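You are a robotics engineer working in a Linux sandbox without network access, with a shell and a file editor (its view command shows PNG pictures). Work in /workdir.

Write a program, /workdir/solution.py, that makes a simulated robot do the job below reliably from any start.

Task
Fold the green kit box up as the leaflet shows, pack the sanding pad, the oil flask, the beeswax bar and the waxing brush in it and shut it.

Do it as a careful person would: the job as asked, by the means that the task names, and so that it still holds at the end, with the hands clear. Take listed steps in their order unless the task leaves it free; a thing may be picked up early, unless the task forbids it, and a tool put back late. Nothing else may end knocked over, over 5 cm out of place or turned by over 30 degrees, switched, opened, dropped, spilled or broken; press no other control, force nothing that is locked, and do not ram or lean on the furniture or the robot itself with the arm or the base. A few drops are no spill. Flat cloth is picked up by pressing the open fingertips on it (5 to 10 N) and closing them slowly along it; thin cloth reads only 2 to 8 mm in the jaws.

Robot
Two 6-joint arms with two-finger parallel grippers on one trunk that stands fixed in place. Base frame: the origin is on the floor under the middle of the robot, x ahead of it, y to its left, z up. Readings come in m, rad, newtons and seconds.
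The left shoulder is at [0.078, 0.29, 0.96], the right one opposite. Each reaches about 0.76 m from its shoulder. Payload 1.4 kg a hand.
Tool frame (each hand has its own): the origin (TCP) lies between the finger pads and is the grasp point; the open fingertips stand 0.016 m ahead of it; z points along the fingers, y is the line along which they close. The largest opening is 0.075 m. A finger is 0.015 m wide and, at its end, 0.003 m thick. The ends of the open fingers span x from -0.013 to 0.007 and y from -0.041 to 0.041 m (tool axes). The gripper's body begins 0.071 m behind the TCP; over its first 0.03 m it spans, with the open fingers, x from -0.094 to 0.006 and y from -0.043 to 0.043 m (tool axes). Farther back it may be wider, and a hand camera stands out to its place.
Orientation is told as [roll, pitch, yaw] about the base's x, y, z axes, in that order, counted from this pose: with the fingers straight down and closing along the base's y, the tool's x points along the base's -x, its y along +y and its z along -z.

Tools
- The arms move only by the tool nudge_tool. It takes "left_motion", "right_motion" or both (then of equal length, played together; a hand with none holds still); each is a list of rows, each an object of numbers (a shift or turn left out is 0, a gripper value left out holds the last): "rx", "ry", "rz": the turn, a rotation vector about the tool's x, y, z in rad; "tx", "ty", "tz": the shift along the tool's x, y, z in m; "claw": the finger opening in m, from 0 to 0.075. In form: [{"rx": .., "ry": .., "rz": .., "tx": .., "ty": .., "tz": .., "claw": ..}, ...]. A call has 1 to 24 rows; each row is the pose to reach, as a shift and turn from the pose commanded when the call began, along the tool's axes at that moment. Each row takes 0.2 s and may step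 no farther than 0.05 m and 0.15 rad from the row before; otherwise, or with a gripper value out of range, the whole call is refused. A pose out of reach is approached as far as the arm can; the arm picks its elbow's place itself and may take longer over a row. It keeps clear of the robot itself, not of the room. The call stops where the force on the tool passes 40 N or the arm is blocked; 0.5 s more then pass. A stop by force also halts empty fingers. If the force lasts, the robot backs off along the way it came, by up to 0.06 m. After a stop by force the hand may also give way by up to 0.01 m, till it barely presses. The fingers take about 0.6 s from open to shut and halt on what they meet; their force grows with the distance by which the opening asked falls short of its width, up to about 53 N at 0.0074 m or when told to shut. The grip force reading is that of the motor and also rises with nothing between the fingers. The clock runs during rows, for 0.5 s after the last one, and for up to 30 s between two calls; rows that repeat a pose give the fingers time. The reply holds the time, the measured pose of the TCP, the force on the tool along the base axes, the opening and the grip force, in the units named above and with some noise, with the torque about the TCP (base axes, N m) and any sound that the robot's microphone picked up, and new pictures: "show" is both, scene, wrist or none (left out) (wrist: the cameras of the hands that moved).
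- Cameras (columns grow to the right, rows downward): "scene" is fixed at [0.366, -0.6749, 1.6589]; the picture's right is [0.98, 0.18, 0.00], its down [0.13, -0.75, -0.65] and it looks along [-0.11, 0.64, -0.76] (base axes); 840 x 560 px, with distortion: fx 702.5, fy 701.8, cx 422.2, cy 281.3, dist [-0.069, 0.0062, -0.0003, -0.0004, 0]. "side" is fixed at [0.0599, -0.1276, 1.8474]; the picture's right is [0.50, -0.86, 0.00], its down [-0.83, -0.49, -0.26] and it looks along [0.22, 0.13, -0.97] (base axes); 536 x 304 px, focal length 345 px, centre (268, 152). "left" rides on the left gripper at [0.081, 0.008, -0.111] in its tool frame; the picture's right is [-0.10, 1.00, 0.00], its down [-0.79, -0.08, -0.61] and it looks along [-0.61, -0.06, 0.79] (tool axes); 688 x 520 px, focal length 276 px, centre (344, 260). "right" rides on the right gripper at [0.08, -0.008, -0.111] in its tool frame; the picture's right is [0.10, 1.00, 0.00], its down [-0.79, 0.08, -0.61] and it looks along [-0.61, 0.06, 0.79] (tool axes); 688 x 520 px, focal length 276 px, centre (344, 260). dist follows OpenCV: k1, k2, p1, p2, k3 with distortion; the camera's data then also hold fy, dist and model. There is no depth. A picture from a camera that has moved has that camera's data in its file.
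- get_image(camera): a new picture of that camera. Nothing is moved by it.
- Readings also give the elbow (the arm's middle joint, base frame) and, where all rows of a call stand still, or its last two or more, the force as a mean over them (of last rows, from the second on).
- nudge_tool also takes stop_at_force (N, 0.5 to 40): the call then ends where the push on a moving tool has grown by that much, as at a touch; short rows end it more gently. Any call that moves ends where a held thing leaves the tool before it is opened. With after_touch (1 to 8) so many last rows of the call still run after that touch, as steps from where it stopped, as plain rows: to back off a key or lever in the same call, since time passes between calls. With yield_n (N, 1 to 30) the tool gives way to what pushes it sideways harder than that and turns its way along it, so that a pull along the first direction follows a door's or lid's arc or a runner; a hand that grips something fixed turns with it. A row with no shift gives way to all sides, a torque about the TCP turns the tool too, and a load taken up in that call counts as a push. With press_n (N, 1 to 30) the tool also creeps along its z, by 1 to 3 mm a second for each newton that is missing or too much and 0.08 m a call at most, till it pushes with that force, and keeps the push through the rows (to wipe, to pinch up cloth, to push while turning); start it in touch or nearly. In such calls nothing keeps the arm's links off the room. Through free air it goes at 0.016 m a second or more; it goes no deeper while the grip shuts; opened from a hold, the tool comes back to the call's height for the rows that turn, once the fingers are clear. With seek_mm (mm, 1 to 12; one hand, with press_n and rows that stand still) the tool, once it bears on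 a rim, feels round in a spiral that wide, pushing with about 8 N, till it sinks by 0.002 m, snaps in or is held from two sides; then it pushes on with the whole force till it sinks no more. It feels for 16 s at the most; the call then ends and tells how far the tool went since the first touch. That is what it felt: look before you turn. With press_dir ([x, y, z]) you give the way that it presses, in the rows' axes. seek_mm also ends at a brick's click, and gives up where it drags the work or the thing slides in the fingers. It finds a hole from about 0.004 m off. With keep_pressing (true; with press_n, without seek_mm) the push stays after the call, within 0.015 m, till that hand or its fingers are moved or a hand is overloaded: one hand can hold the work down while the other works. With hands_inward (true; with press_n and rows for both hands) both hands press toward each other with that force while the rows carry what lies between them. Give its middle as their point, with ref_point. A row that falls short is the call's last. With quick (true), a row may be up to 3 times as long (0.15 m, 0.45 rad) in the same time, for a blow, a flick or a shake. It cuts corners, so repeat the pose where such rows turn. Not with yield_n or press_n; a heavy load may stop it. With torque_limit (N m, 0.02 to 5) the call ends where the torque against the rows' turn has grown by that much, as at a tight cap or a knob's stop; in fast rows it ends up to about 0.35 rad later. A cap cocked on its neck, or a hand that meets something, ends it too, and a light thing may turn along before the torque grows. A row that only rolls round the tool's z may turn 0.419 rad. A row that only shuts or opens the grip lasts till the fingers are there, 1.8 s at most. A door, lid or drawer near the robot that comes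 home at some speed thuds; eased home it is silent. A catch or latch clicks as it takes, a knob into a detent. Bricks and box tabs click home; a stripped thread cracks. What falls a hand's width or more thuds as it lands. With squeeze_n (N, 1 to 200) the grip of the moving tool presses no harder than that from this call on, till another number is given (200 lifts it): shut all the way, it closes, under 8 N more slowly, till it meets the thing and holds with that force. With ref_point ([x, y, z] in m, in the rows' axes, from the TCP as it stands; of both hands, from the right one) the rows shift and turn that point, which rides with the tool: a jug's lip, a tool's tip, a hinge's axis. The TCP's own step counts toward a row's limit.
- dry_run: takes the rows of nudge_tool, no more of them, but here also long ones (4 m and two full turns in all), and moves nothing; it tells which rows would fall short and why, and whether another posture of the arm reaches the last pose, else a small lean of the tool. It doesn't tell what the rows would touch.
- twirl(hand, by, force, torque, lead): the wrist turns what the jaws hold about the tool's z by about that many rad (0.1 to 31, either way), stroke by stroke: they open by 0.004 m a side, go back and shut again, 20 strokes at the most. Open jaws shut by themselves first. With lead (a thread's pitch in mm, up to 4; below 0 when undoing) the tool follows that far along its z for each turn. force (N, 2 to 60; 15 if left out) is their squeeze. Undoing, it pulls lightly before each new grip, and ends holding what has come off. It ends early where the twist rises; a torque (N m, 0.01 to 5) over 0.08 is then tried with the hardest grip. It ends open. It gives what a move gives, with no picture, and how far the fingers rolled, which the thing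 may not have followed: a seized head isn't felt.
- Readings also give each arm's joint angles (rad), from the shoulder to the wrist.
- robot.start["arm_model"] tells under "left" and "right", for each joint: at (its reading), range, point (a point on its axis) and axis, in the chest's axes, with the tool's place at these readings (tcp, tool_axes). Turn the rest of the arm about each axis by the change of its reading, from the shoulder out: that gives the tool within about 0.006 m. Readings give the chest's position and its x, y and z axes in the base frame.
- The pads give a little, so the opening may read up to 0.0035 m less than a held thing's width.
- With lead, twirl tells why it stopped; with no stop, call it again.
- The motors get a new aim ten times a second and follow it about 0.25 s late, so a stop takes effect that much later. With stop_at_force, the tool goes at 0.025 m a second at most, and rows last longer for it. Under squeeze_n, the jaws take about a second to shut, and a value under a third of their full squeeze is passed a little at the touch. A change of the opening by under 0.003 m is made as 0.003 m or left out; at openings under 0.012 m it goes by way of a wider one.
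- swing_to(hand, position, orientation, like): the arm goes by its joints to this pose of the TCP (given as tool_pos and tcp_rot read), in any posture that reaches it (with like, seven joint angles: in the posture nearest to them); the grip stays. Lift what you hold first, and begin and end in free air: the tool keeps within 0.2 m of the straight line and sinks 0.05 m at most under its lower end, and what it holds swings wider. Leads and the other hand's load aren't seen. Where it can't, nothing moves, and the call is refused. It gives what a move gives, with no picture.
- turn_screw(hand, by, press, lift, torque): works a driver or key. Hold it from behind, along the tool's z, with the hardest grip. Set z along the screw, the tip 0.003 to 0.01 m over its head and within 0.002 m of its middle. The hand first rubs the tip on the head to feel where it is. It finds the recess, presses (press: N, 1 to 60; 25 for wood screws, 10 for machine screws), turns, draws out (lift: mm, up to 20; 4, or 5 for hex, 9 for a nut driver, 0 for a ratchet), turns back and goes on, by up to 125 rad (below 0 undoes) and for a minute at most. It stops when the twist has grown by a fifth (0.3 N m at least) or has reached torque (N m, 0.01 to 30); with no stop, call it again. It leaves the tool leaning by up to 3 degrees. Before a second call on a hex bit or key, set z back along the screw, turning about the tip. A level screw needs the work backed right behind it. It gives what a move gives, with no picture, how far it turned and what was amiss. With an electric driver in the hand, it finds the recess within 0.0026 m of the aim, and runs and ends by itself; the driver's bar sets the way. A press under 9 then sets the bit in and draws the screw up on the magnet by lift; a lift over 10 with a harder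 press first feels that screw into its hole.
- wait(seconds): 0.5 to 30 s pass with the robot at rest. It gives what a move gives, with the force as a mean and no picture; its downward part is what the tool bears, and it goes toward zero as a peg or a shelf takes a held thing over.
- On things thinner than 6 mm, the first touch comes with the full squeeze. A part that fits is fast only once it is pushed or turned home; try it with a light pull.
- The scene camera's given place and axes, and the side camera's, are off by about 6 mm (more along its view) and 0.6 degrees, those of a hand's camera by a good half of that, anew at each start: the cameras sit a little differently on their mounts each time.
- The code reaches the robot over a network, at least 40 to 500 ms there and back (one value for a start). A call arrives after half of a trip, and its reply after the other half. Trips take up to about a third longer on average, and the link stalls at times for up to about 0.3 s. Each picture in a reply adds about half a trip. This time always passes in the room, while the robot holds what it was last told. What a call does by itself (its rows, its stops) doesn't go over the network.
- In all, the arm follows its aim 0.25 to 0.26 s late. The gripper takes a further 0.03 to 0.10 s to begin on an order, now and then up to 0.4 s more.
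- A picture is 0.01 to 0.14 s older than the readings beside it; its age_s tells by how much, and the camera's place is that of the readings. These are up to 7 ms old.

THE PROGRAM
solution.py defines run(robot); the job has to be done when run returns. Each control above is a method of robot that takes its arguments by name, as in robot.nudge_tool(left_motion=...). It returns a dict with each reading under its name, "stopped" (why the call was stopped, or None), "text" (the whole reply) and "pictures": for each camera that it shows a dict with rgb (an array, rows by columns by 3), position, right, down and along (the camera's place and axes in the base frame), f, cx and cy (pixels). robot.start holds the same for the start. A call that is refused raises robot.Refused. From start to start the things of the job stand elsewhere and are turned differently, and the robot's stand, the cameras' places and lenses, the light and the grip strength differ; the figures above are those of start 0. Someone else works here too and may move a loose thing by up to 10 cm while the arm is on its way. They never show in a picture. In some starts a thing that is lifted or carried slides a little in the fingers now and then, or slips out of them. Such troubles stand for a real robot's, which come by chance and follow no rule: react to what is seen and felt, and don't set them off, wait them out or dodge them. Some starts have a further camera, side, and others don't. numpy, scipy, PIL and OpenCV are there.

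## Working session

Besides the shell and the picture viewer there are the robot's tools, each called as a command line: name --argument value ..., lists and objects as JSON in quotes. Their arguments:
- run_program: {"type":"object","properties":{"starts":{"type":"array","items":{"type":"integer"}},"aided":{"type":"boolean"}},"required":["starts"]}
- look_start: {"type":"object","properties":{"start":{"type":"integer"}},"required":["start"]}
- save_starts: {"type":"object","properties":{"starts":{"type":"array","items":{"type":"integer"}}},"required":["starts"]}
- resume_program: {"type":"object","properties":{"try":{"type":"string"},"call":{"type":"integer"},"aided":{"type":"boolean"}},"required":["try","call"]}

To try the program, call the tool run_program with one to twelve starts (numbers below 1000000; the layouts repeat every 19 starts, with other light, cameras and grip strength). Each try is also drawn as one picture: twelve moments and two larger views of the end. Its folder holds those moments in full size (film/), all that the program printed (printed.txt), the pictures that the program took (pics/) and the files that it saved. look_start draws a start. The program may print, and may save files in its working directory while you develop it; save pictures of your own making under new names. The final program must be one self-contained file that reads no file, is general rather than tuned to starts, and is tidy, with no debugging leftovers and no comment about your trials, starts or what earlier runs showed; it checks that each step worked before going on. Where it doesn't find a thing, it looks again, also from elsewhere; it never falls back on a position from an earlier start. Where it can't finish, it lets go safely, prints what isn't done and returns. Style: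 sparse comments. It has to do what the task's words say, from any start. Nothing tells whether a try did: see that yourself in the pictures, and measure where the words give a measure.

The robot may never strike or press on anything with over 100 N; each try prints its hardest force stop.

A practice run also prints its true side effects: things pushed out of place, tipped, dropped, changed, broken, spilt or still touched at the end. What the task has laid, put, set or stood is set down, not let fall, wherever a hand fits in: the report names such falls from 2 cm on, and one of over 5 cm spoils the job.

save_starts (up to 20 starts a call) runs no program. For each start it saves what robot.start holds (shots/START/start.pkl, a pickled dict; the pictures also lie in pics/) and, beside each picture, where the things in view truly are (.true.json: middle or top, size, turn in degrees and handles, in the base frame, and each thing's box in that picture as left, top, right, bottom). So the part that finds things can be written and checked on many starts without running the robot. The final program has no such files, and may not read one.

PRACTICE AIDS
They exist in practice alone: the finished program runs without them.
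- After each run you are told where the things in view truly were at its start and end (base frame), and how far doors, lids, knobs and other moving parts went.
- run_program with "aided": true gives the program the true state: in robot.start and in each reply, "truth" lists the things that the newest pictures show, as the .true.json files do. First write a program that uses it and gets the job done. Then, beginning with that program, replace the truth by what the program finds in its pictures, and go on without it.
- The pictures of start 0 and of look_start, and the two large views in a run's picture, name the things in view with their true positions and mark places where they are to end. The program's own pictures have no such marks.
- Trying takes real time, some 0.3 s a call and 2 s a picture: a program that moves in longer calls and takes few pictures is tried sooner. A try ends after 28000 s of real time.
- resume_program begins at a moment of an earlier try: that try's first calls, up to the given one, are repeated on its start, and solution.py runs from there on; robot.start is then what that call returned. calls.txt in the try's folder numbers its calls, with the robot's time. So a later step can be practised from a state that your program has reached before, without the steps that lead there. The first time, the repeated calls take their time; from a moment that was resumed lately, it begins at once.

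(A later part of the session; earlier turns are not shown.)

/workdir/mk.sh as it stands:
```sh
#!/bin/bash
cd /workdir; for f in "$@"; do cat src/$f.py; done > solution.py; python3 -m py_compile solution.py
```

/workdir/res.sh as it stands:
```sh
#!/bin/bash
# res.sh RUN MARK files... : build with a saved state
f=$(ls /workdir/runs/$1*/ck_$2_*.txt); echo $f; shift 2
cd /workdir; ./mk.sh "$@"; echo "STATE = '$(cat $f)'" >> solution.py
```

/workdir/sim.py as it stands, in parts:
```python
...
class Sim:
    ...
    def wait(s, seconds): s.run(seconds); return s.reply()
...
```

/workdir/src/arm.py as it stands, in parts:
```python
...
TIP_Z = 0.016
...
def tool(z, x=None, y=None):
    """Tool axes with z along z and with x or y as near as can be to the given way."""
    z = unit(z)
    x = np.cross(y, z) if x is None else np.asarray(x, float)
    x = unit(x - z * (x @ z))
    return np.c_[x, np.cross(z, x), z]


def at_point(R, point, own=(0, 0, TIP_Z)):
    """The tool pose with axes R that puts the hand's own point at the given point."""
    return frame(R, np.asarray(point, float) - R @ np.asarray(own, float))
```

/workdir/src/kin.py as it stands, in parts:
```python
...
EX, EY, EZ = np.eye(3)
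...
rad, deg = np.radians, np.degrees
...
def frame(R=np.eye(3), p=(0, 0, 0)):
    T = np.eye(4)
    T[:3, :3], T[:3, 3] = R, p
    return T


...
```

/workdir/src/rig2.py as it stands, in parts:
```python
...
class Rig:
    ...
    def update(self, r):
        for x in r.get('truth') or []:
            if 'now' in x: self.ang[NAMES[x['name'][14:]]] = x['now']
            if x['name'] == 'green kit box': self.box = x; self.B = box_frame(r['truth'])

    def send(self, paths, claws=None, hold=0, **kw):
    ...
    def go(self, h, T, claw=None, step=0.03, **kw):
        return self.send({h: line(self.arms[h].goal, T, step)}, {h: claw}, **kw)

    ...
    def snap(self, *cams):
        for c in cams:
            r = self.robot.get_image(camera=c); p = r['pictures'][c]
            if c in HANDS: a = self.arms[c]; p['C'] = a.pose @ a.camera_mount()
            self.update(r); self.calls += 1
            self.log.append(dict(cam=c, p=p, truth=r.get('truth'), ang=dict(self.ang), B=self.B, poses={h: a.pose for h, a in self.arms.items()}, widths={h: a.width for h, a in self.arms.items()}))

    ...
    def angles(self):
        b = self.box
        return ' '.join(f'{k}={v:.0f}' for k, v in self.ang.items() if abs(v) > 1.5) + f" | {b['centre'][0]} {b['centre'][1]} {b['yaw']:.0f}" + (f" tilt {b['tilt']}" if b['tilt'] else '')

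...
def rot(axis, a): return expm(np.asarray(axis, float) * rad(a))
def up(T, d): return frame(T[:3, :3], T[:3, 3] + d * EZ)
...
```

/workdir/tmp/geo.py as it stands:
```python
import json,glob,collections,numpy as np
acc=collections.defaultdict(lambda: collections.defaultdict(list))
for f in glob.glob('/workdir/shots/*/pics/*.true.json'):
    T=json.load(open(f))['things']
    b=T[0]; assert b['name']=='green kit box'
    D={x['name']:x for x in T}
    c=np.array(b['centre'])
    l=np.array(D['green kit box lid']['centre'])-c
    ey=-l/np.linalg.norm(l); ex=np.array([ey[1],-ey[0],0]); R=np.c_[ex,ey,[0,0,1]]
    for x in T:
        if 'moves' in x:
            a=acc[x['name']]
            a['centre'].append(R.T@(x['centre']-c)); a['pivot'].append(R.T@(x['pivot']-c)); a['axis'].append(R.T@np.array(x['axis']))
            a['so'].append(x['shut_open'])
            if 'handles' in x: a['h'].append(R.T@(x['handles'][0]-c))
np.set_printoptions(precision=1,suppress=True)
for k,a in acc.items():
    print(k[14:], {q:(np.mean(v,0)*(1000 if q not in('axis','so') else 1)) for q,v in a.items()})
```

```bash
cd /workdir && cat src/kin.py src/vis0.py src/arm.py src/geo.py
```

```text
import numpy as np
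import cv2
from scipy.spatial.transform import Rotation as Rot

HANDS = ('left', 'right')
EX, EY, EZ = np.eye(3)
DOWN = np.diag([-1.0, 1.0, -1.0])
rad, deg = np.radians, np.degrees


def unit(v):
    v = np.asarray(v, float)
    return v / np.linalg.norm(v)


def expm(w):
    return cv2.Rodrigues(np.asarray(w, float))[0]


def logm(R):
    return Rot.from_matrix(R).as_rotvec()


def frame(R=np.eye(3), p=(0, 0, 0)):
    T = np.eye(4)
    T[:3, :3], T[:3, 3] = R, p
    return T


def inv(T):
    return frame(T[:3, :3].T, -T[:3, :3].T @ T[:3, 3])


def apply(T, pts):
    return np.asarray(pts, float) @ T[:3, :3].T + T[:3, 3]


def wrap(a):
    return (a + np.pi) % (2 * np.pi) - np.pi


# ---------------------------------------------------------------- arm kinematics
# joints: base yaw, shoulder, elbow, wrist pitch, wrist yaw, roll
UPPER, FORE, FORE_BEND, WRIST = 0.264, 0.2523, 0.2417, 0.074
TOOL_OFFSET = np.array([0.044, 0.0, 0.1667])
Q_LOW = np.array([-2.55, -1.53, 0.27, -1.535, -1.535, -2.059])
Q_HIGH = np.array([2.55, 2.05, 3.05, 1.535, 1.535, 2.059])
BASES = {'left': np.array([0.06, 0.3, 0.96]), 'right': np.array([0.06, -0.3, 0.96])}


def chain(hand, q):
    """The tool's pose, and a point and the axis of each joint."""
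    R = expm(EZ * q[0])
    side = R[:, 1]
    pts = [BASES[hand], BASES[hand] + 0.02 * R[:, 0]]
    pts.append(pts[1] + UPPER * (R @ [np.sin(q[1]), 0, np.cos(q[1])]))
    a = q[1] + q[2] - FORE_BEND
    pts.append(pts[2] + FORE * (R @ [np.sin(a), 0, np.cos(a)]))
    R = R @ expm(EY * (q[1] + q[2] + q[3]))
    pts += 2 * [pts[3] + WRIST * R[:, 2]]
    axes = [EZ, side, side, side, R[:, 0]]
    R = R @ expm(EX * q[4]) @ expm(EZ * q[5])
    axes.append(R[:, 2])
    return frame(R, pts[4] + R @ TOOL_OFFSET), np.array(pts), np.array(axes)


def fk(hand, q):
    return chain(hand, q)[0]


def ik(hand, T):
    """Joint angles of a tool pose, and the length by which the arm falls short (below 0: to spare)."""
    R = T[:3, :3]
    w = T[:3, 3] - R @ TOOL_OFFSET - BASES[hand]
    yaw = np.arctan2(w[1], w[0])
    L = expm(-EZ * yaw) @ R
    pitch = np.arctan2(L[0, 2], L[2, 2]) % (2 * np.pi)
    swing = -np.arcsin(np.clip(L[1, 2], -1, 1))
    roll = np.arctan2(L[1, 0], L[1, 1])
    r = np.hypot(w[0], w[1]) - 0.02 - WRIST * np.sin(pitch)
    h = w[2] - WRIST * np.cos(pitch)
    d = np.hypot(r, h)
    bend = np.arccos(np.clip((d * d - UPPER ** 2 - FORE ** 2) / (2 * UPPER * FORE), -1, 1))
    shoulder = np.arctan2(r, h) - np.arctan2(FORE * np.sin(bend), UPPER + FORE * np.cos(bend))
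    elbow = bend + FORE_BEND
    return np.array([yaw, shoulder, elbow, pitch - shoulder - elbow, swing, roll]), d - UPPER - FORE


def jacobian(hand, q):
    T, pts, axes = chain(hand, q)
    return np.vstack([np.cross(axes, T[:3, 3] - pts).T, axes.T])


def read_pose(reply, hand):
    return frame(Rot.from_euler('xyz', reply[hand + '_tcp_rot']).as_matrix() @ DOWN, reply[hand + '_tool_pos'])

from scipy.optimize import least_squares
from scipy.ndimage import map_coordinates
HALF = [(0, -309.4), (71.5, -309.4), (82, -265.9), (87.3, -265.9), (87.3, -259.5), (131.8, -242.4), (131.8, -183), (123.3, -166.5), (114.5, -152.8), (105.5, -142.3), (96, -136), (87.6, -134), (87.6, -128.5),
        (91.8, -128.5), (91.8, -72), (95, -72), (95, -131), (132.7, -131), (142.6, -112), (142.6, -72.2), (144.6, -72.2), (144.6, 72.2), (142.6, 72.2),
        (142.6, 112), (132.7, 131), (94.8, 131), (94.8, 72), (92.8, 72), (92.8, 128.4), (89, 128.4), (88.6, 134), (85.3, 186), (67.5, 186), (66, 189), (34, 189), (32.5, 186), (0, 186)]
SLOT = [(32, 65.5), (32, 69.8), (68.3, 69.8), (68.3, 65.5), (32, 65.5)]

def outline_samples(half=HALF, slot=SLOT, step=5.0):
    P, N, I = [], [], []
    k = 0
    for poly in (half, slot):
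        poly = np.array(poly, float)
        for a, b in zip(poly[:-1], poly[1:]):
            L = np.linalg.norm(b - a); k += 1
            if L < 8: continue
            n = max(1, int((L - 5) / step))
            t = (2.5 + (np.arange(n) + .5) / n * (L - 5)) / L
            for s in (1, -1):
                P.append((a + t[:, None] * (b - a)) * [s, 1]); N.append(np.tile(np.array([(b - a)[1], -(b - a)[0]]) / L * [s, 1], (n, 1))); I += [k - 1] * n
    P, N = np.vstack(P), np.vstack(N)
    return np.c_[P / 1000, np.full(len(P), 0.003)], np.c_[N, np.zeros(len(N))], np.array(I)

def cam_pose(p):
    R = np.c_[p['right'], p['down'], p['along']]
    u, _, v = np.linalg.svd(R)
    return frame(u @ v, p['position'])

def project(p, C, pts):
    q = (np.asarray(pts) - C[:3, 3]) @ C[:3, :3]
    z = np.maximum(q[..., 2], 1e-3)
    x, y = q[..., 0] / z, q[..., 1] / z
    if 'dist' in p:
        r2 = np.minimum(x * x + y * y, 2.0); k = p['dist']; f = 1 + k[0] * r2 + k[1] * r2 * r2
        x, y = x * f + 2 * k[2] * x * y + k[3] * (r2 + 2 * x * x), y * f + k[2] * (r2 + 2 * y * y) + 2 * k[3] * x * y
    return np.stack([x * p['f'] + p['cx'] - 0.5, y * p.get('fy', p['f']) + p['cy'] - 0.5], -1), q[..., 2]

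def greenness(rgb):
    im = cv2.GaussianBlur(rgb.astype('f4'), (0, 0), 0.6)
    return (im[..., 1] - im[..., 0]) / (im[..., 1] + im[..., 0] + 10), im

def fit_flat(p, C, P, N, searches=(30, 30, 20, 12, 6, 4, 3, 3), mask=None):
    g, im = greenness(p['rgb']); H, W = g.shape
    for it, S in enumerate(searches):
        uv, z = project(p, C, P); uv2, _ = project(p, C, P + 1e-4 * N); uv3, _ = project(p, C, P + 1e-4 * np.cross(N, EZ))
        t = uv3 - uv; t /= np.linalg.norm(t, axis=1)[:, None] + 1e-12; n = np.c_[t[:, 1], -t[:, 0]]; n *= np.sign(((uv2 - uv) * n).sum(1))[:, None]
        ok = (z > 0.02) & (uv[:, 0] > 4) & (uv[:, 0] < W - 5) & (uv[:, 1] > 4) & (uv[:, 1] < H - 5)
        s = np.arange(-S - 1, S + 1.01, 0.5)
        Q = uv[:, None] + s[None, :, None] * n[:, None]
        prof = map_coordinates(g, [Q[..., 1], Q[..., 0]], order=1, mode='nearest')
        d = prof[:, :-4] - prof[:, 4:]
        if mask is not None: d = d * (1 - map_coordinates(mask, [Q[:, 2:-2, 1], Q[:, 2:-2, 0]], order=0, mode='nearest'))
        d = d * (prof[:, :-4] > 0.1)
        j = np.clip((d * (1 - 0.4 * (s[2:-2] / S) ** 2)).argmax(1), 1, d.shape[1] - 2); i = np.arange(len(j))
        a, b, c = d[i, j - 1], d[i, j], d[i, j + 1]
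        off = s[2:-2][j] + 0.5 * np.clip(0.5 * (a - c) / np.minimum(a - 2 * b + c, -1e-6), -1, 1)
        ok &= b > 0.08
        tgt = uv + off[:, None] * n
        def res(x):
            u, _ = project(p, C @ frame(expm(x[:3]), x[3:]), P[ok])
            return np.r_[((u - tgt[ok]) * n[ok]).sum(1), x[:3] / 0.03, x[3:] / 0.01]
        r = least_squares(res, np.zeros(6), loss='cauchy', f_scale=max(0.5, S / 6), x_scale=[.01] * 3 + [.002] * 3, max_nfev=15)
        C = C @ frame(expm(r.x[:3]), r.x[3:])
    return C, ok, r.fun[:-6], tgt, n, np.linalg.inv(r.jac.T @ r.jac)

def box_frame(T):
    D = {x['name']: x for x in T}
    b = D['green kit box']; c = np.array(b['centre']); c[2] = 0.74
    a = rad(b['yaw'] + 180)
    return frame(expm(EZ * a), c)


# ---------------------------------------------------------------- true arm pose from the readings
FRICTION = np.array([4.5, 12.0, 10.0, 7.5, 7.5, 7.0]) / 1000
STIFFNESS = np.array([75.0, 75.0, 80.0, 14.0, 12.0, 10.0])
BACKLASH = np.array([3.4, 0.7, 0.3, 0.3, 0.8, 0.7]) / 1000
# joint offsets, sag per N m, base turn and shift, camera turn and shift
PRIOR_MEAN = np.r_[np.zeros(6), 0.001, 0.001, 0.01, 0.01, np.zeros(12)]
PRIOR_SD = np.r_[[0.015] * 3, [0.045] * 3, 0.001, 0.0015, 0.005, 0.008, [0.006] * 3, [0.003] * 3, [0.005] * 3, [0.003] * 3]
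TIP_Z = 0.016


def gravity_torques(hand, q):
    T, pts, axes = chain(hand, q)
    mass = np.array([1.47, 0.98, 0.47, 0.4, 0.9])
    at = np.array([(pts[1] + pts[2]) / 2, (pts[2] + pts[3]) / 2, pts[3], pts[4], apply(T, [-0.044, 0, -0.11])])
    out = []
    for j in range(1, 5):
        lever = mass[j - 1:] @ (at[j - 1:] - pts[j])
        out.append(9.81 * (lever[0] * axes[j][1] - lever[1] * axes[j][0]))
    return np.array(out)


class Arm:
    def __init__(self, hand, start):
        self.hand = hand
        self.x = PRIOR_MEAN.copy()
        self.mount = inv(read_pose(start, hand)) @ cam_pose(start['pictures'][hand])
        self.claw = 0.075
        self.resync(start)
        self.read(start)

    def resync(self, reply):
        self.cmd = read_pose(reply, self.hand)
        self.aim = self.spring = ik(self.hand, self.cmd)[0]
        self.way = np.zeros(6)

    def read(self, reply):
        self.q = ik(self.hand, read_pose(reply, self.hand))[0]
        self.lag = np.tanh((ik(self.hand, self.cmd)[0] - self.q) / 0.004)
        self.width = reply[self.hand + '_width']
        self.force = np.array(reply.get(self.hand + '_mean force', reply[self.hand + '_wrist_force']))

    def true_pose(self, q, lag, x=None, load=None):
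        x = self.x if x is None else x
        load = gravity_torques(self.hand, q) if load is None else load
        return frame(expm(x[10:13]), x[13:16]) @ fk(self.hand, q + x[:6] + np.r_[0, x[6:10] * load, 0] - BACKLASH * lag)

    def camera_mount(self, x=None):
        x = self.x if x is None else x
        return self.mount @ frame(expm(x[16:19]), x[19:22])

    @property
    def pose(self):
        return self.true_pose(self.q, self.lag)

    @property
    def goal(self):
        return self.true_pose(self.aim, np.zeros(6))

    def joints_for(self, T):
        x = self.x
        q, short = ik(self.hand, inv(frame(expm(x[10:13]), x[13:16])) @ T)
        return q - x[:6] - np.r_[0, x[6:10] * gravity_torques(self.hand, q), 0], short

    def command_for(self, q, push=None, point=(0, 0, TIP_Z)):
        """The pose to command so that the soft joints come to q, or push from there with that force."""
        spring = q
        if push is not None:
            T, pts, axes = chain(self.hand, q)
            spring = q + np.cross(axes, apply(T, point) - pts) @ push / STIFFNESS
        self.way = np.clip(self.way + (spring - self.spring) / 0.004, -1, 1)
        self.aim, self.spring = q, spring
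        return fk(self.hand, np.clip(spring + (FRICTION + BACKLASH) * self.way, Q_LOW, Q_HIGH))


def between(A, B, t):
    return frame(A[:3, :3] @ expm(logm(A[:3, :3].T @ B[:3, :3]) * t), A[:3, 3] + (B[:3, 3] - A[:3, 3]) * t)


def line(A, B, step=0.03, turn=0.12):
    n = int(max(np.linalg.norm(B[:3, 3] - A[:3, 3]) / step, np.linalg.norm(logm(A[:3, :3].T @ B[:3, :3])) / turn)) + 1
    return [between(A, B, (i + 1) / n) for i in range(n)]


def tool(z, x=None, y=None):
    """Tool axes with z along z and with x or y as near as can be to the given way."""
    z = unit(z)
    x = np.cross(y, z) if x is None else np.asarray(x, float)
    x = unit(x - z * (x @ z))
    return np.c_[x, np.cross(z, x), z]


def at_point(R, point, own=(0, 0, TIP_Z)):
    """The tool pose with axes R that puts the hand's own point at the given point."""
    return frame(R, np.asarray(point, float) - R @ np.asarray(own, float))


# ---------------------------------------------------------------- shapes of the hands and the box
def finger_spheres():
    out = []
    for z, back, thick in ((15, -2, 1.6), (9, -7, 2.6), (2, -13, 3.6), (-6, -19, 5), (-15, -26, 7), (-25, -35, 10), (-37, -47, 14), (-50, -66, 19), (-65, -84, 22)):
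        n = int((7 - back) / max(thick, 7)) + 2
        out += [(x, thick / 2, z, thick / 2) for x in np.linspace(back + thick / 4, 7 - thick / 2, n)]
    return np.array(out) / 1000


FINGER = finger_spheres()
BODY = np.array([(x, y, -86, 19) for x in (-80, -56, -32, -8) for y in (-29, 0, 29)] + [(-44, 0, z, 32) for z in (-115, -140, -165, -190)]
                + [(x, 0, -123, 9) for x in (0, 15, 30, 45, 60)] + [(86, 0, -120, 24)]) / 1000
TIPS = np.r_[np.tile(FINGER[:, 2] > -0.02, 2), np.zeros(len(BODY) + 14, bool)]


def arm_spheres(hand, T, width):
    own = np.vstack([(FINGER + [0, width / 2, 0, 0]) * [1, s, 1, 1] for s in (1, -1)] + [BODY])
    _, pts, axes = chain(hand, ik(hand, T)[0])
    links = [np.r_[pts[4] + 0.06 * s * axes[4], 0.04] for s in (1, -1)] + [np.r_[pts[3], 0.05]]
    links += [np.r_[a + (b - a) * t, 0.045] for a, b, n in ((pts[3], pts[2], 6), (pts[2], pts[1], 5)) for t in np.arange(1, n + 1) / n]
    return np.vstack([np.c_[apply(T, own[:, :3]), own[:, 3]], links])


def gap(A, B):
    return (np.linalg.norm(A[:, None, :3] - B[None, :, :3], axis=2) - A[:, None, 3] - B[None, :, 3]).min()
```

```bash
cd /workdir && cat src/rig2.py src/ops0.py src/e7.py; cat src/caldata.py | cut -c1-300
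```

```text
import pickle, base64, zlib
np.set_printoptions(precision=1, suppress=True, linewidth=170)
NAMES = {'left side': 'fs', 'right side': 'ns', 'left front ear': 'ffe', 'right front ear': 'nfe', 'left back ear': 'fbe', 'right back ear': 'nbe', 'front wall': 'fw', 'wall top': 'wt',
         'inner wall': 'iw', 'back wall': 'bw', 'lid': 'lid', 'left lid wing': 'fwing', 'right lid wing': 'nwing', 'lid flap': 'flap'}
class Rig:
    def __init__(self, robot, state=None):
        self.robot, self.last = robot, robot.start
        self.log = []; self.ang = dict.fromkeys(NAMES.values(), 0.0); self.calls = 0
        if state:
            arms, self.ang, self.calls, self.B = pickle.loads(zlib.decompress(base64.b64decode(state)))
            self.arms = {h: Arm.__new__(Arm) for h in HANDS}
            for h in HANDS: self.arms[h].__dict__.update(arms[h])
        else: self.arms = {h: Arm(h, robot.start) for h in HANDS}
        self.update(robot.start)

    def mark(self, name):
        open(f'ck_{name}_{self.calls}.txt', 'w').write(base64.b64encode(zlib.compress(pickle.dumps(({h: a.__dict__ for h, a in self.arms.items()}, self.ang, self.calls, self.B)))).decode())
        print('MARK', name, self.calls, self.last['time'])

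    def update(self, r):
        for x in r.get('truth') or []:
            if 'now' in x: self.ang[NAMES[x['name'][14:]]] = x['now']
            if x['name'] == 'green kit box': self.box = x; self.B = box_frame(r['truth'])

    def send(self, paths, claws=None, hold=0, **kw):
        n = max(len(p) for p in paths.values())
        cmds = {}; jaws = {}
        for h, path in paths.items():
            a = self.arms[h]; cmds[h] = []
            for T in (list(path) + [path[-1]] * (n + hold))[:n + hold]:
                T, *F = T if isinstance(T, tuple) else (T, None)
                q, short = a.joints_for(T)
                if short > -0.002 or (q < Q_LOW).any() or (q > Q_HIGH).any(): raise RuntimeError(f'LIMIT {h} {deg(q)} {short}')
                cmds[h].append(a.command_for(q, *F))
            c = (claws or {}).get(h)
            jaws[h] = [None] * (n + hold) if c is None else list(c) + [None] * (n + hold) if np.ndim(c) else [c] + [None] * (n + hold)
        steps = []; prev = {h: self.arms[h].cmd for h in paths}
        for i in range(n + hold):
            m = max(len(line(prev[h], cmds[h][i], 0.048, 0.145)) for h in paths)
            steps += [{h: (between(prev[h], cmds[h][i], (j + 1) / m), jaws[h][i]) for h in paths} for j in range(m)]
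            prev = {h: cmds[h][i] for h in paths}
        for k in range(0, len(steps), 24):
            args = {}
            for h in paths:
                a = self.arms[h]; rows = []
                for st in steps[k:k + 24]:
                    D = inv(a.cmd) @ st[h][0]
                    rows.append(dict(zip(('tx', 'ty', 'tz', 'rx', 'ry', 'rz'), map(float, np.r_[D[:3, 3], logm(D[:3, :3])]))))
                    if st[h][1] is not None: rows[-1]['claw'] = a.claw = float(st[h][1])
                args[h + '_motion'] = rows
                a.cmd = st[h][0]
            self.last = self.robot.nudge_tool(**args, **kw); self.calls += 1
            if self.last['stopped']:
                print('STOP', self.last['stopped'][:90])
                for h in paths: self.arms[h].resync(self.last)
            for a in self.arms.values(): a.read(self.last)
            self.update(self.last)
            extra = [l for l in self.last['text'].split('\n') if not l.startswith(('left_', 'right_', 'time', 'chest')) and l.strip() and 'stopped' not in l]
            if any(w in ' '.join(extra) for w in ('sound', 'heard', 'click', 'thud')): print(extra)
            if self.last['stopped']: return False
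        return True

    def go(self, h, T, claw=None, step=0.03, **kw):
        return self.send({h: line(self.arms[h].goal, T, step)}, {h: claw}, **kw)

    def joint_go(self, h, T, claw=None):
        a = self.arms[h]; q0, q1 = a.aim, a.joints_for(T)[0]
        m = int(np.abs(q1 - q0).max() / 0.1) + 1
        return self.send({h: [a.true_pose(q0 + (q1 - q0) * (i + 1) / m, np.zeros(6)) for i in range(m)]}, {h: claw})

    def snap(self, *cams):
        for c in cams:
            r = self.robot.get_image(camera=c); p = r['pictures'][c]
            if c in HANDS: a = self.arms[c]; p['C'] = a.pose @ a.camera_mount()
            self.update(r); self.calls += 1
            self.log.append(dict(cam=c, p=p, truth=r.get('truth'), ang=dict(self.ang), B=self.B, poses={h: a.pose for h, a in self.arms.items()}, widths={h: a.width for h, a in self.arms.items()}))

    def save(self):
        pickle.dump(self.log, open('log.pkl', 'wb'))

    def angles(self):
        b = self.box
        return ' '.join(f'{k}={v:.0f}' for k, v in self.ang.items() if abs(v) > 1.5) + f" | {b['centre'][0]} {b['centre'][1]} {b['yaw']:.0f}" + (f" tilt {b['tilt']}" if b['tilt'] else '')

    def tip(self, h, s=0):
        a = self.arms[h]
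        return apply(inv(self.B) @ a.pose, [0, s * a.width / 2, TIP_Z]) * 1000

    def rep(self, tag, h, s=0):
        a = self.arms[h]
        print(tag, self.tip(h, s), self.tip(h, -s) if s else '', 'F', a.force @ self.B[:3, :3], 'grip', self.last[h + '_grip_force'], self.angles())

def rpy(r, p, y): return Rot.from_euler('xyz', rad([r, p, y])).as_matrix() @ DOWN
def rot(axis, a): return expm(np.asarray(axis, float) * rad(a))
def up(T, d): return frame(T[:3, :3], T[:3, 3] + d * EZ)
def run(robot):
    g = Rig(robot, STATE)
    try: play(g)
    except RuntimeError as e: print(e)
    g.save()
STATE = None

def drag(g, h, R, B2):
    a = g.arms[h]; B = g.B; own = (0.005, 0, TIP_Z)
    g.joint_go(h, B @ at_point(R, [0, 0.0, 0.06]), 0.075)
    g.go(h, B @ at_point(R, [0, 0.0, 0.01]))
    T = at_point(R, [0, 0, 0.003])
    g.send({h: [B @ T, (B @ T, -3 * EZ)]}, hold=1)
    grip = inv(B) @ a.pose
    G = B2
    for it in range(3):
        g.send({h: [(b @ T, -3 * EZ) for b in line(B, G, 0.012, 0.05)]}, hold=1); g.rep('dragged', h, 1)
        now = a.pose @ inv(grip); B = G
        yaw = logm(B2[:3, :3] @ now[:3, :3].T)[2]
        G = frame(expm(EZ * yaw) @ G[:3, :3], G[:3, 3] + np.r_[(B2 - now)[:2, 3], 0])
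    g.send({h: [g.B @ T, up(g.B @ T, 0.01), up(g.B @ T, 0.04)]}); g.rep('left it', h, 1)

def jlift(g, h, Y, lean, sq, down, tops, gap=0.005, out=1):
    a = g.arms[h]; B = g.B; w = 0.075
    RR = lambda al: rot(EY, -out * al) @ rot(EX, -lean) @ tool(-EZ, x=EY)
    s = out * (1 if RR(0)[0, 1] > 0 else -1); tx = 0.005 if lean > 3 else -0.003
    R = RR(-2.3); X = out * (0.1446 + gap)
    O = (tx, s * w / 2, TIP_Z)
    g.go(h, B @ at_point(R, [X, Y, 0.03], O), w)
    g.go(h, B @ at_point(R, [X, Y, 0.008], O), hold=1)
    T = B @ at_point(R, [X, Y, 0.0], O); mid = (tx, -s * 0.025, TIP_Z)
    g.send({h: [T, (T, -0.4 * down * EZ), (T, -down * EZ, mid)]}, hold=1); g.rep(f'J lean {lean} sq {sq} down {down}', h, s)
    g.send({h: [(T, -down * EZ, mid)]}, {h: 0.0}, hold=6, squeeze_n=sq); g.rep(' squeeze', h, s)
    pin = apply(inv(B) @ a.pose, (tx, -s * a.width / 2, TIP_Z)); pin[2] = 0.003; d = a.width - 0.052
    def at(th):
        ex, ez = d + 0.053 * np.cos(rad(th)), 0.053 * np.sin(rad(th))
        own = (tx, -s * np.hypot(ex, ez) / 2, TIP_Z)
        return (B @ at_point(RR(deg(np.arctan2(ez, ex)) - 2.3), pin, own), -down * EZ, own)
    last = 0; key = 'fs' if out > 0 else 'ns'
    for t in tops:
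        g.send({h: [at(u) for u in np.linspace(last, t, int((t - last) / 4) + 2)[1:]]}); g.rep(f' th {t}', h, s); last = t
        if g.ang[key] < 3: break
    g.send({h: [at(last)]}, {h: 0.075}, hold=2)
    T = at(last)[0]
    g.send({h: [T, up(T, 0.015), up(T, 0.035)]}); print(' up', g.angles())


def felt(a, own=(0, 0, TIP_Z)):
    T, pts, axes = chain(a.hand, a.q)
    J = np.cross(axes, apply(T, own) - pts)
    return np.linalg.lstsq(J / FRICTION[:, None] / STIFFNESS[:, None], (a.spring - a.q) / FRICTION, rcond=None)[0]

def play(g):
    L, Rr = g.arms['left'], g.arms['right']
    B = g.B
    Rp = rot(EX, -15) @ rot(EY, -15) @ tool(-EZ, x=EY)
    def P(t, back=0.0):
        d, n = np.array([-np.cos(rad(t)), 0, np.sin(rad(t))]), np.array([-np.sin(rad(t)), 0, -np.cos(rad(t))])
        f = np.array([-np.cos(rad(83)), 0, np.sin(rad(83))])
        p = np.array([-0.0915, 0.01, 0.0015]) + 0.053 * d + 0.0015 * n - 0.015 * (f if t < 83 else d) - [0.0015 + back, 0, 0]
        return B @ at_point(Rp, p, (0.005, 0, TIP_Z))
    g.go('left', up(P(42, 0.012), 0.04))
    g.go('left', P(42, 0.012))
    for top, hold in ((90, 0), (90, 10), (130, 0), (178, 0), (178, 10)):
        t0 = g.ang['ns']; F = np.zeros(3)
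        g.send({'left': [P(t0, 0.004), P(t0)]})
        for t in list(np.linspace(t0, top, int((top - t0) / 9) + 2)[1:]) + [top]:
            g.send({'left': [(P(t), F)]}); F = felt(L); F *= min(1, 20 / np.linalg.norm(F))
            if not hold: print(f' t {t:.0f} ns {g.ang["ns"]:.0f} err', (L.pose - P(t))[:3, 3] @ B[:3, :3] * 1000, 'F', F @ B[:3, :3])
        print(f'top {top}', g.angles())
        if hold: g.update(g.robot.wait(seconds=hold)); g.calls += 1; print('  held', g.angles())
        back = top * 0.56 - 14
        g.send({'left': [(P(t), max(0, t - back - 10) / (top - back - 10) * np.linalg.norm(F) * B[:3, :3] @ [np.sin(rad(t)), 0, np.cos(rad(t))]) for t in np.linspace(top, back, 8)] + [P(back, 0.004)]}, hold=1); print('  set', g.angles())
    g.update(g.robot.wait(seconds=20)); g.calls += 1; print('later', g.angles())
    g.snap('scene', 'left', 'right')
    g.mark('near')

CAL={(15, 'left'): ([0.00693, 0.01285, -0.00825, -0.05366, 0.01584, 0.04501, 0.00064, 0.00016, 0.00557, 0.01383, 0.0047, -0.01895, -0.00109, 0.00259, 0.00362, -0.00195, 0.00097, 0.00436, 0.00604, -0.00333, -0.00041, -0.00203], [[-0.09714, -0.78702, -0.609231, 0.08031], [0.99527, -0.076135, -0.06034,
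```

View /workdir/start0/pics/000_scene.png

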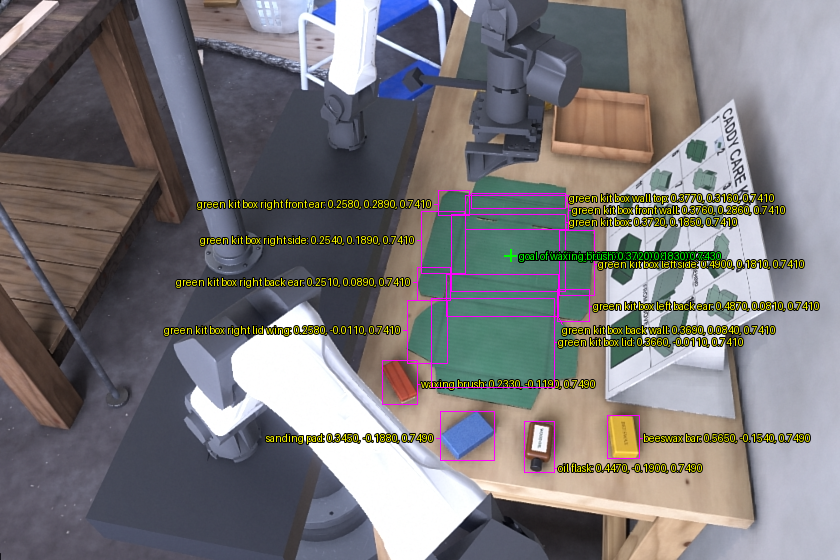

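View /workdir/start0/pics/000_left.png

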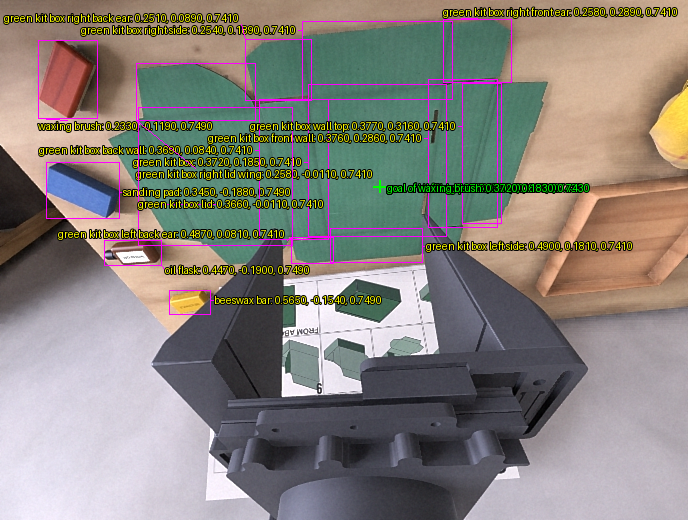

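```bash
cd /workdir && python3 -c "
import json
d=json.load(open('shots/0/pics/000_scene.true.json')) if __import__('os').path.exists('shots/0/pics/000_scene.true.json') else None
import glob; print(glob.glob('shots/0/**',recursive=True))
print(json.dumps(d)[:6000])
"; cat tmp/top.py; cat sheet.py
```

```text
['shots/0/', 'shots/0/start.pkl', 'shots/0/pics', 'shots/0/pics/000_scene.png', 'shots/0/pics/000_left.json', 'shots/0/pics/000_left.png', 'shots/0/pics/000_side.true.json', 'shots/0/pics/000_scene.json', 'shots/0/pics/000_scene.true.json', 'shots/0/pics/000_right.true.json', 'shots/0/pics/000_right.png', 'shots/0/pics/000_left.true.json', 'shots/0/pics/000_side.json', 'shots/0/pics/000_right.json', 'shots/0/pics/000_side.png']
{"time_s": 0.0, "things": [{"name": "green kit box", "centre": [0.372, 0.185, 0.741], "size": [0.183, 0.148, 0.003], "yaw": 178.0, "tilt": 0, "foot_top_z": [0.74, 0.743], "box": [451, 214, 565, 291]}, {"name": "sanding pad", "centre": [0.345, -0.188, 0.749], "size": [0.066, 0.04, 0.018], "yaw": 46.0, "tilt": 0, "foot_top_z": [0.74, 0.758], "box": [440, 411, 494, 460]}, {"name": "green kit box inside", "top": [0.372, 0.183, 0.743], "size": [0.156, 0.111], "yaw": 178.0}, {"name": "oil flask", "centre": [0.447, -0.19, 0.749], "size": [0.071, 0.036, 0.019], "yaw": -93.0, "tilt": 0, "foot_top_z": [0.74, 0.759], "box": [524, 421, 554, 472]}, {"name": "beeswax bar", "centre": [0.565, -0.154, 0.749], "size": [0.06, 0.034, 0.018], "yaw": -83.0, "tilt": 0, "foot_top_z": [0.74, 0.758], "box": [607, 415, 639, 458]}, {"name": "waxing brush", "centre": [0.233, -0.119, 0.749], "size": [0.068, 0.028, 0.019], "yaw": 127.0, "tilt": 0, "foot_top_z": [0.74, 0.759], "box": [382, 360, 417, 404]}, {"name": "green kit box right side", "centre": [0.254, 0.189, 0.741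], "moves": "turns", "axis": [0.03, 1.0, 0.0], "pivot": [0.281, 0.188, 0.741], "now": -0.0, "shut_open": [90.0, 0.0], "box": [421, 211, 465, 273]}, {"name": "green kit box right back ear", "centre": [0.251, 0.089, 0.741], "handles": [[0.254, 0.066, 0.741]], "moves": "turns", "axis": [-1.0, 0.03, 0.0], "pivot": [0.251, 0.119, 0.741], "now": 0.0, "shut_open": [90.0, 0.0], "box": [417, 267, 450, 300]}, {"name": "green kit box back wall", "centre": [0.369, 0.084, 0.741], "moves": "turns", "axis": [-1.0, 0.03, 0.0], "pivot": [0.37, 0.111, 0.741], "now": -0.0, "shut_open": [90.0, 0.0], "box": [446, 274, 558, 316]}, {"name": "green kit box right front ear", "centre": [0.258, 0.289, 0.741], "handles": [[0.263, 0.312, 0.741]], "moves": "turns", "axis": [1.0, -0.03, 0.0], "pivot": [0.256, 0.26, 0.741], "now": -0.0, "shut_open": [90.0, 0.0], "box": [438, 190, 469, 215]}, {"name": "green kit box front wall", "centre": [0.376, 0.286, 0.741], "moves": "turns", "axis": [1.0, -0.03, 0.0], "pivot": [0.375, 0.259, 0.741], "now": -0.0, "shut_open": [90.0, 0.0], "box": [465, 195, 568, 229]}, {"name": "green kit box right lid wing", "centre": [0.258, -0.011, 0.741], "handles": [[0.241, -0.023, 0.741]], "moves": "turns", "axis": [0.03, 1.0, 0.0], "pivot": [0.279, -0.008, 0.741], "now": 0.0, "shut_open": [90.0, 0.0], "box": [407, 300, 447, 363]}, {"name": "green kit box lid", "centre": [0.366, -0.011, 0.741], "moves": "turns", "axis": [-1.0, 0.03, 0.0], "pivot": [0.368, 0.058, 0.741], "now": 0.0, "shut_open": [90.0, 0.0], "box": [431, 298, 554, 387]}, {"name": "green kit box wall top", "centre": [0.377, 0.316, 0.741], "moves": "turns", "axis": [1.0, -0.03, 0.0], "pivot": [0.377, 0.312, 0.741], "now": -0.0, "shut_open": [90.0, 0.0], "box": [471, 193, 565, 208]}, {"name": "green kit box left side",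 "centre": [0.49, 0.181, 0.741], "moves": "turns", "axis": [-0.03, -1.0, 0.0], "pivot": [0.464, 0.182, 0.741], "now": -0.0, "shut_open": [90.0, 0.0], "box": [559, 230, 594, 295]}, {"name": "green kit box left back ear", "centre": [0.487, 0.081, 0.741], "handles": [[0.475, 0.059, 0.741]], "moves": "turns", "axis": [-1.0, 0.03, 0.0], "pivot": [0.489, 0.11, 0.741], "now": 0.0, "shut_open": [90.0, 0.0], "box": [557, 289, 589, 321]}]}
import sys,pickle,json,glob
exec(open('src/kin.py').read()+open('src/vis0.py').read())
tiles=[]
for s in map(int,sys.argv[1:]):
    d=pickle.load(open(f'shots/{s}/start.pkl','rb'))
    k=0.0028
    xs=np.arange(0.9,0.05,-k); ys=np.arange(0.62,-0.45,-k)
    P=np.stack(list(np.meshgrid(xs,ys,indexing='ij'))+[np.full((len(xs),len(ys)),0.74)],-1)
    p=d['pictures']['scene']
    uv,z=project(p,cam_pose(p),P)
    im=cv2.remap(p['rgb'],uv[...,0].astype('f4'),uv[...,1].astype('f4'),cv2.INTER_LINEAR)
    for x in (0.2,0.4,0.6):
        for y in (-.3,0,.3): cv2.drawMarker(im,(int((0.62-y)/k),int((0.9-x)/k)),(255,0,0),0,6)
    cv2.putText(im,str(s),(3,16),0,0.6,(255,255,0),2); tiles.append(im)
while len(tiles)%4: tiles.append(tiles[0]*0)
cv2.imwrite('tmp/a.png',np.vstack([np.hstack(tiles[i:i+4]) for i in range(0,len(tiles),4)])[...,::-1])
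import sys,glob,cv2,numpy as np
# usage: sheet.py run pattern cols scale [x0 y0 x1 y1] [from to]
run,pat,cols,sc=sys.argv[1],sys.argv[2],int(sys.argv[3]),float(sys.argv[4])
run=sorted(glob.glob(f'/workdir/runs/{run}*'))[0]
fs=[]
for p in pat.split(','): fs+=sorted(glob.glob(f'{run}/{p}.png'))
a=list(map(int,sys.argv[5:]))
if len(a) in (2,6): fs=fs[a[-2]:a[-1]]
ims=[]
for f in fs:
    im=cv2.imread(f)
    if len(a)>=4: im=im[a[1]:a[3],a[0]:a[2]]
    im=cv2.resize(im,None,fx=sc,fy=sc,interpolation=cv2.INTER_AREA if sc<1 else cv2.INTER_CUBIC)
    im=(255*(im/255.)**0.8).astype('u1')
    cv2.putText(im,f.split('/')[-1][:-4],(3,14),0,0.5,(0,255,255),1)
    ims.append(im)
H=max(i.shape[0] for i in ims);W=max(i.shape[1] for i in ims)
ims=[cv2.copyMakeBorder(i,0,H-i.shape[0],0,W-i.shape[1],0) for i in ims]
while len(ims)%cols: ims.append(np.zeros_like(ims[0]))
cv2.imwrite('/workdir/tmp/a.png',np.vstack([np.hstack(ims[k:k+cols]) for k in range(0,len(ims),cols)]))
print(len(fs))
```

```bash
cd /workdir && cat > src/e8.py <<'EOF'

def play(g):
    L, Rr = g.arms['left'], g.arms['right']
    B = g.B
    Rp = rot(EX, -15) @ rot(EY, -10) @ tool(-EZ, x=EY)
    K = 0.33
    def P(t, back=0.0, rest=None):
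        d, n = np.array([-np.cos(rad(t)), 0, np.sin(rad(t))]), np.array([-np.sin(rad(t)), 0, -np.cos(rad(t))])
        f = np.array([-np.cos(rad(78)), 0, np.sin(rad(78))])
        p = np.array([-0.0915, 0.01, 0.0015]) + 0.053 * d + 0.0015 * n - 0.02 * (f if t < 78 else d) - [0.0015 + back, 0, 0]
        T = B @ at_point(Rp, p, (0.005, 0, TIP_Z))
        if rest is None: return T
        M = K * rad(max(0, t - max(rest, 0.56 * (t - 12))))
        return T, B[:3, :3] @ (-n * M / (0.053 if t < 78 else 0.033) * 0.85)
    g.go('left', up(P(42, 0.012), 0.04))
    g.go('left', P(42, 0.012))
    for top in (110, 140, 160, 180, 180):
        t0 = g.ang['ns']
        g.send({'left': [P(t0, 0.004), P(t0)]})
        ts = np.linspace(t0, top, int((top - t0) / 5) + 2)[1:]
        for part in np.array_split(ts, 3):
            g.send({'left': [P(t, 0, t0) for t in part]}); t = part[-1]
            print(f' t {t:.0f} err', (L.pose - P(t))[:3, 3] @ B[:3, :3] * 1000, 'F', L.force @ B[:3, :3], g.angles())
        rest = 0.56 * (g.ang['ns'] - 12)
        g.send({'left': [P(t, 0, rest + 15) for t in np.linspace(top, rest - 10, 14)] + [P(rest - 10, 0.004)]}, hold=1); print('  set', g.angles())
    g.update(g.robot.wait(seconds=20)); g.calls += 1; print('later', g.angles())
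    g.snap('scene')
EOF
./res.sh 013 held kin vis0 arm geo rig2 caldata ops0 e8
```

```text
/workdir/runs/013_start15/ck_held_106.txt
```

resume_program --try "013_start15" --call 106 --aided true

```text
start 15: the program ran to its end; ended at 352 s after 29 calls; force stops 0; side effects: care box is still touched; care box right side is still touched; picture: runs/015_start15/film.png
truly, at the start (base frame, m): green kit box middle [0.437, 0.067, 0.741], turned 166.0 degrees; sanding pad middle [0.413, -0.312, 0.749], turned 79.0 degrees; green kit box inside top [0.437, 0.066, 0.743], turned 166.0 degrees; oil flask middle [0.683, -0.333, 0.749], turned 162.0 degrees; beeswax bar middle [0.541, -0.334, 0.749], turned 72.0 degrees; waxing brush middle [0.314, -0.339, 0.749], turned -85.0 degrees; green kit box right back ear middle [0.298, -0.001, 0.741], turned to 0.0 degrees (shut 90.0, open 0.0); green kit box right lid wing middle [0.285, -0.1, 0.741], turned to 0.0 degrees (shut 90.0, open 0.0); green kit box right side middle [0.322, 0.096, 0.741], turned to 0.0 degrees (shut 90.0, open 0.0); green kit box lid flap middle [0.368, -0.211, 0.741], turned to 0.0 degrees (shut 90.0, open 0.0); green kit box back wall middle [0.413, -0.031, 0.741], turned to -0.0 degrees (shut 90.0, open 0.0); green kit box lid middle [0.39, -0.123, 0.741], turned to -0.0 degrees (shut 90.0, open 0.0); green kit box right front ear middle [0.347, 0.193, 0.741], turned to -0.0 degrees (shut 90.0, open 0.0); green kit box left lid wing middle [0.493, -0.152, 0.741], turned to 0.0 degrees (shut 90.0, open 0.0); green kit box left back ear middle [0.527, -0.058, 0.741], turned to 0.0 degrees (shut 90.0, open 0.0); green kit box front wall middle [0.461, 0.165, 0.741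], turned to -0.0 degrees (shut 90.0, open 0.0)
truly, at the end (base frame, m): green kit box middle [0.438, 0.074, 0.741], turned 159.0 degrees; sanding pad middle [0.413, -0.312, 0.749], turned 79.0 degrees; green kit box inside top [0.438, 0.072, 0.743], turned 159.0 degrees; oil flask middle [0.683, -0.333, 0.749], turned 162.0 degrees; beeswax bar middle [0.541, -0.334, 0.749], turned 72.0 degrees; waxing brush middle [0.314, -0.339, 0.749], turned -85.0 degrees; green kit box right side middle [0.328, 0.117, 0.741], turned to -0.1 degrees (shut 90.0, open 0.0); green kit box left side middle [0.548, 0.03, 0.742], turned to 0.2 degrees (shut 90.0, open 0.0); green kit box left back ear middle [0.511, -0.063, 0.742], turned to 1.1 degrees (shut 90.0, open 0.0); green kit box right front ear middle [0.365, 0.21, 0.742], turned to 0.2 degrees (shut 90.0, open 0.0); green kit box back wall middle [0.401, -0.02, 0.741], turned to 0.1 degrees (shut 90.0, open 0.0); green kit box right back ear middle [0.292, 0.024, 0.742], turned to 1.0 degrees (shut 90.0, open 0.0); green kit box left front ear middle [0.585, 0.124, 0.742], turned to 0.1 degrees (shut 90.0, open 0.0); green kit box front wall middle [0.475, 0.168, 0.742], turned to 0.1 degrees (shut 90.0, open 0.0); green kit box wall top middle [0.486, 0.195, 0.742], turned to -0.0 degrees (shut 90.0, open 0.0); green kit box left lid wing middle [0.465, -0.151, 0.742], turned to 0.1 degrees (shut 90.0, open 0.0)
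truly, parts that move: green kit box right back ear turns from 90 (shut) to 0 (open) degrees: 0 at the start, 0 to 1 on the way, 1 at the end; green kit box right lid wing turns from 90 (shut) to 0 (open) degrees: 0 at the start, 0 to 0 on the way, 0 at the end; green kit box right side turns from 90 (shut) to 0 (open) degrees: 0 at the start, -0.1 to 104.9 on the way, -0.1 at the end; green kit box lid flap turns from 90 (shut) to 0 (open) degrees: 0 at the start, 0 to 0 on the way, 0 at the end; green kit box back wall turns from 90 (shut) to 0 (open) degrees: -0 at the start, -0 to 0.1 on the way, 0.1 at the end; green kit box lid turns from 90 (shut) to 0 (open) degrees: -0 at the start, -0 to -0 on the way, -0 at the end; green kit box right front ear turns from 90 (shut) to 0 (open) degrees: -0 at the start, -0 to 0.2 on the way, 0.2 at the end; green kit box left lid wing turns from 90 (shut) to 0 (open) degrees: 0 at the start, 0 to 0.1 on the way, 0.1 at the end
 t 66 err [ 0.9 -2.2  6.3] F [-6.5 -1.2 -0.8] ns=73 | 0.437 0.073 158
 t 91 err [10.6 -1.5  9. ] F [-9.5  0.  -0.7] ns=105 | 0.437 0.074 158
 t 110 err [43.4 -2.9 26. ] F [-3.2 -1.6  0.3] ns=57 | 0.437 0.074 158
  set  | 0.437 0.074 158
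 t 51 err [18.8 -2.5 16.3] F [-2.9  0.5 -1.3] ns=20 | 0.437 0.074 158
 t 95 err [46.3 -2.4 27.9] F [-3.1 -0.1  1.1] ns=20 | 0.437 0.074 158
 t 140 err [27.   1.4  7.9] F [-6.6 -0.1  1.3] ns=20 | 0.438 0.074 158
  set  | 0.438 0.074 158
 t 53 err [20.2 -3.4 16.5] F [-0.3 -0.8 -4. ] ns=18 | 0.438 0.074 158
 t 107 err [47.2 -2.3 25.9] F [-4.4 -0.8  0.8] ns=18 | 0.438 0.074 158
 t 160 err [ 1.   1.9 -9. ] F [-0.9 -0.7  0.7] ns=18 | 0.438 0.074 158
  set  | 0.438 0.074 158
 t 63 err [24.  -3.5 18.2] F [-4.1  0.4  1.4] ns=18 | 0.438 0.074 158
 t 122 err [41.  -0.2 19.9] F [-4.6 -0.1  0.2] ns=18 | 0.438 0.074 158
 t 180 err [-5.3  2.1 -0.9] F [-1.7  0.7 12.7] ns=18 | 0.438 0.074 158
  set  | 0.438 0.074 158
 t 63 err [22.8 -2.6 18.1] F [-4.2 -0.8  1.9] ns=17 | 0.438 0.074 158
 t 122 err [40.2 -1.  19.3] F [-4.5 -0.9  0.6] ns=17 | 0.438 0.074 158
 t 180 err [-3.6  1.4 -0.9] F [-0.6 -0.1 11.1] ns=17 | 0.438 0.074 158
  set  | 0.438 0.074 158
later  | 0.438 0.074 159
```

```bash
cd /workdir && cat > src/e8.py <<'EOF'

def play(g):
    L, Rr = g.arms['left'], g.arms['right']
    B = g.B
    Rp = rot(EX, -15) @ rot(EY, -10) @ tool(-EZ, x=EY)
    def P(t, back=0.0):
        d, n = np.array([-np.cos(rad(t)), 0, np.sin(rad(t))]), np.array([-np.sin(rad(t)), 0, -np.cos(rad(t))])
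        f = np.array([-np.cos(rad(78)), 0, np.sin(rad(78))])
        p = np.array([-0.0915, 0.01, 0.0015]) + 0.053 * d + 0.0015 * n - 0.02 * (f if t < 78 else d) - [0.0015 + back, 0, 0]
        return B @ at_point(Rp, p, (0.005, 0, TIP_Z))
    def shift(T, e): return frame(T[:3, :3], T[:3, 3] + e)
    g.go('left', up(P(42, 0.012), 0.04))
    g.go('left', P(42, 0.012))
    for top in (115, 145, 180):
        t0 = g.ang['ns']; e = np.zeros(3)
        g.send({'left': [P(t0, 0.004), P(t0)]})
        for t in list(np.linspace(t0, top, int((top - t0) / 10) + 2)[1:]) + [top]:
            g.send({'left': [shift(P(t), e)]})
            err = (L.pose - P(t))[:3, 3]; e = e - 0.7 * err; e *= min(1, 0.05 / np.linalg.norm(e))
            print(f' t {t:.0f} err', err @ B[:3, :3] * 1000, 'e', e @ B[:3, :3] * 1000, 'F', L.force @ B[:3, :3], g.angles())
        rest = 0.56 * (g.ang['ns'] - 12); ts = np.linspace(top, rest - 10, 14)
        g.send({'left': [shift(P(t), e * max(0, 1 - i / 6)) for i, t in enumerate(ts)] + [P(rest - 10, 0.004)]}, hold=1); print('  set', g.angles())
    g.update(g.robot.wait(seconds=20)); g.calls += 1; print('later', g.angles())
    g.snap('scene')
EOF
./res.sh 013 held kin vis0 arm geo rig2 caldata ops0 e8
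```

```text
/workdir/runs/013_start15/ck_held_106.txt
```

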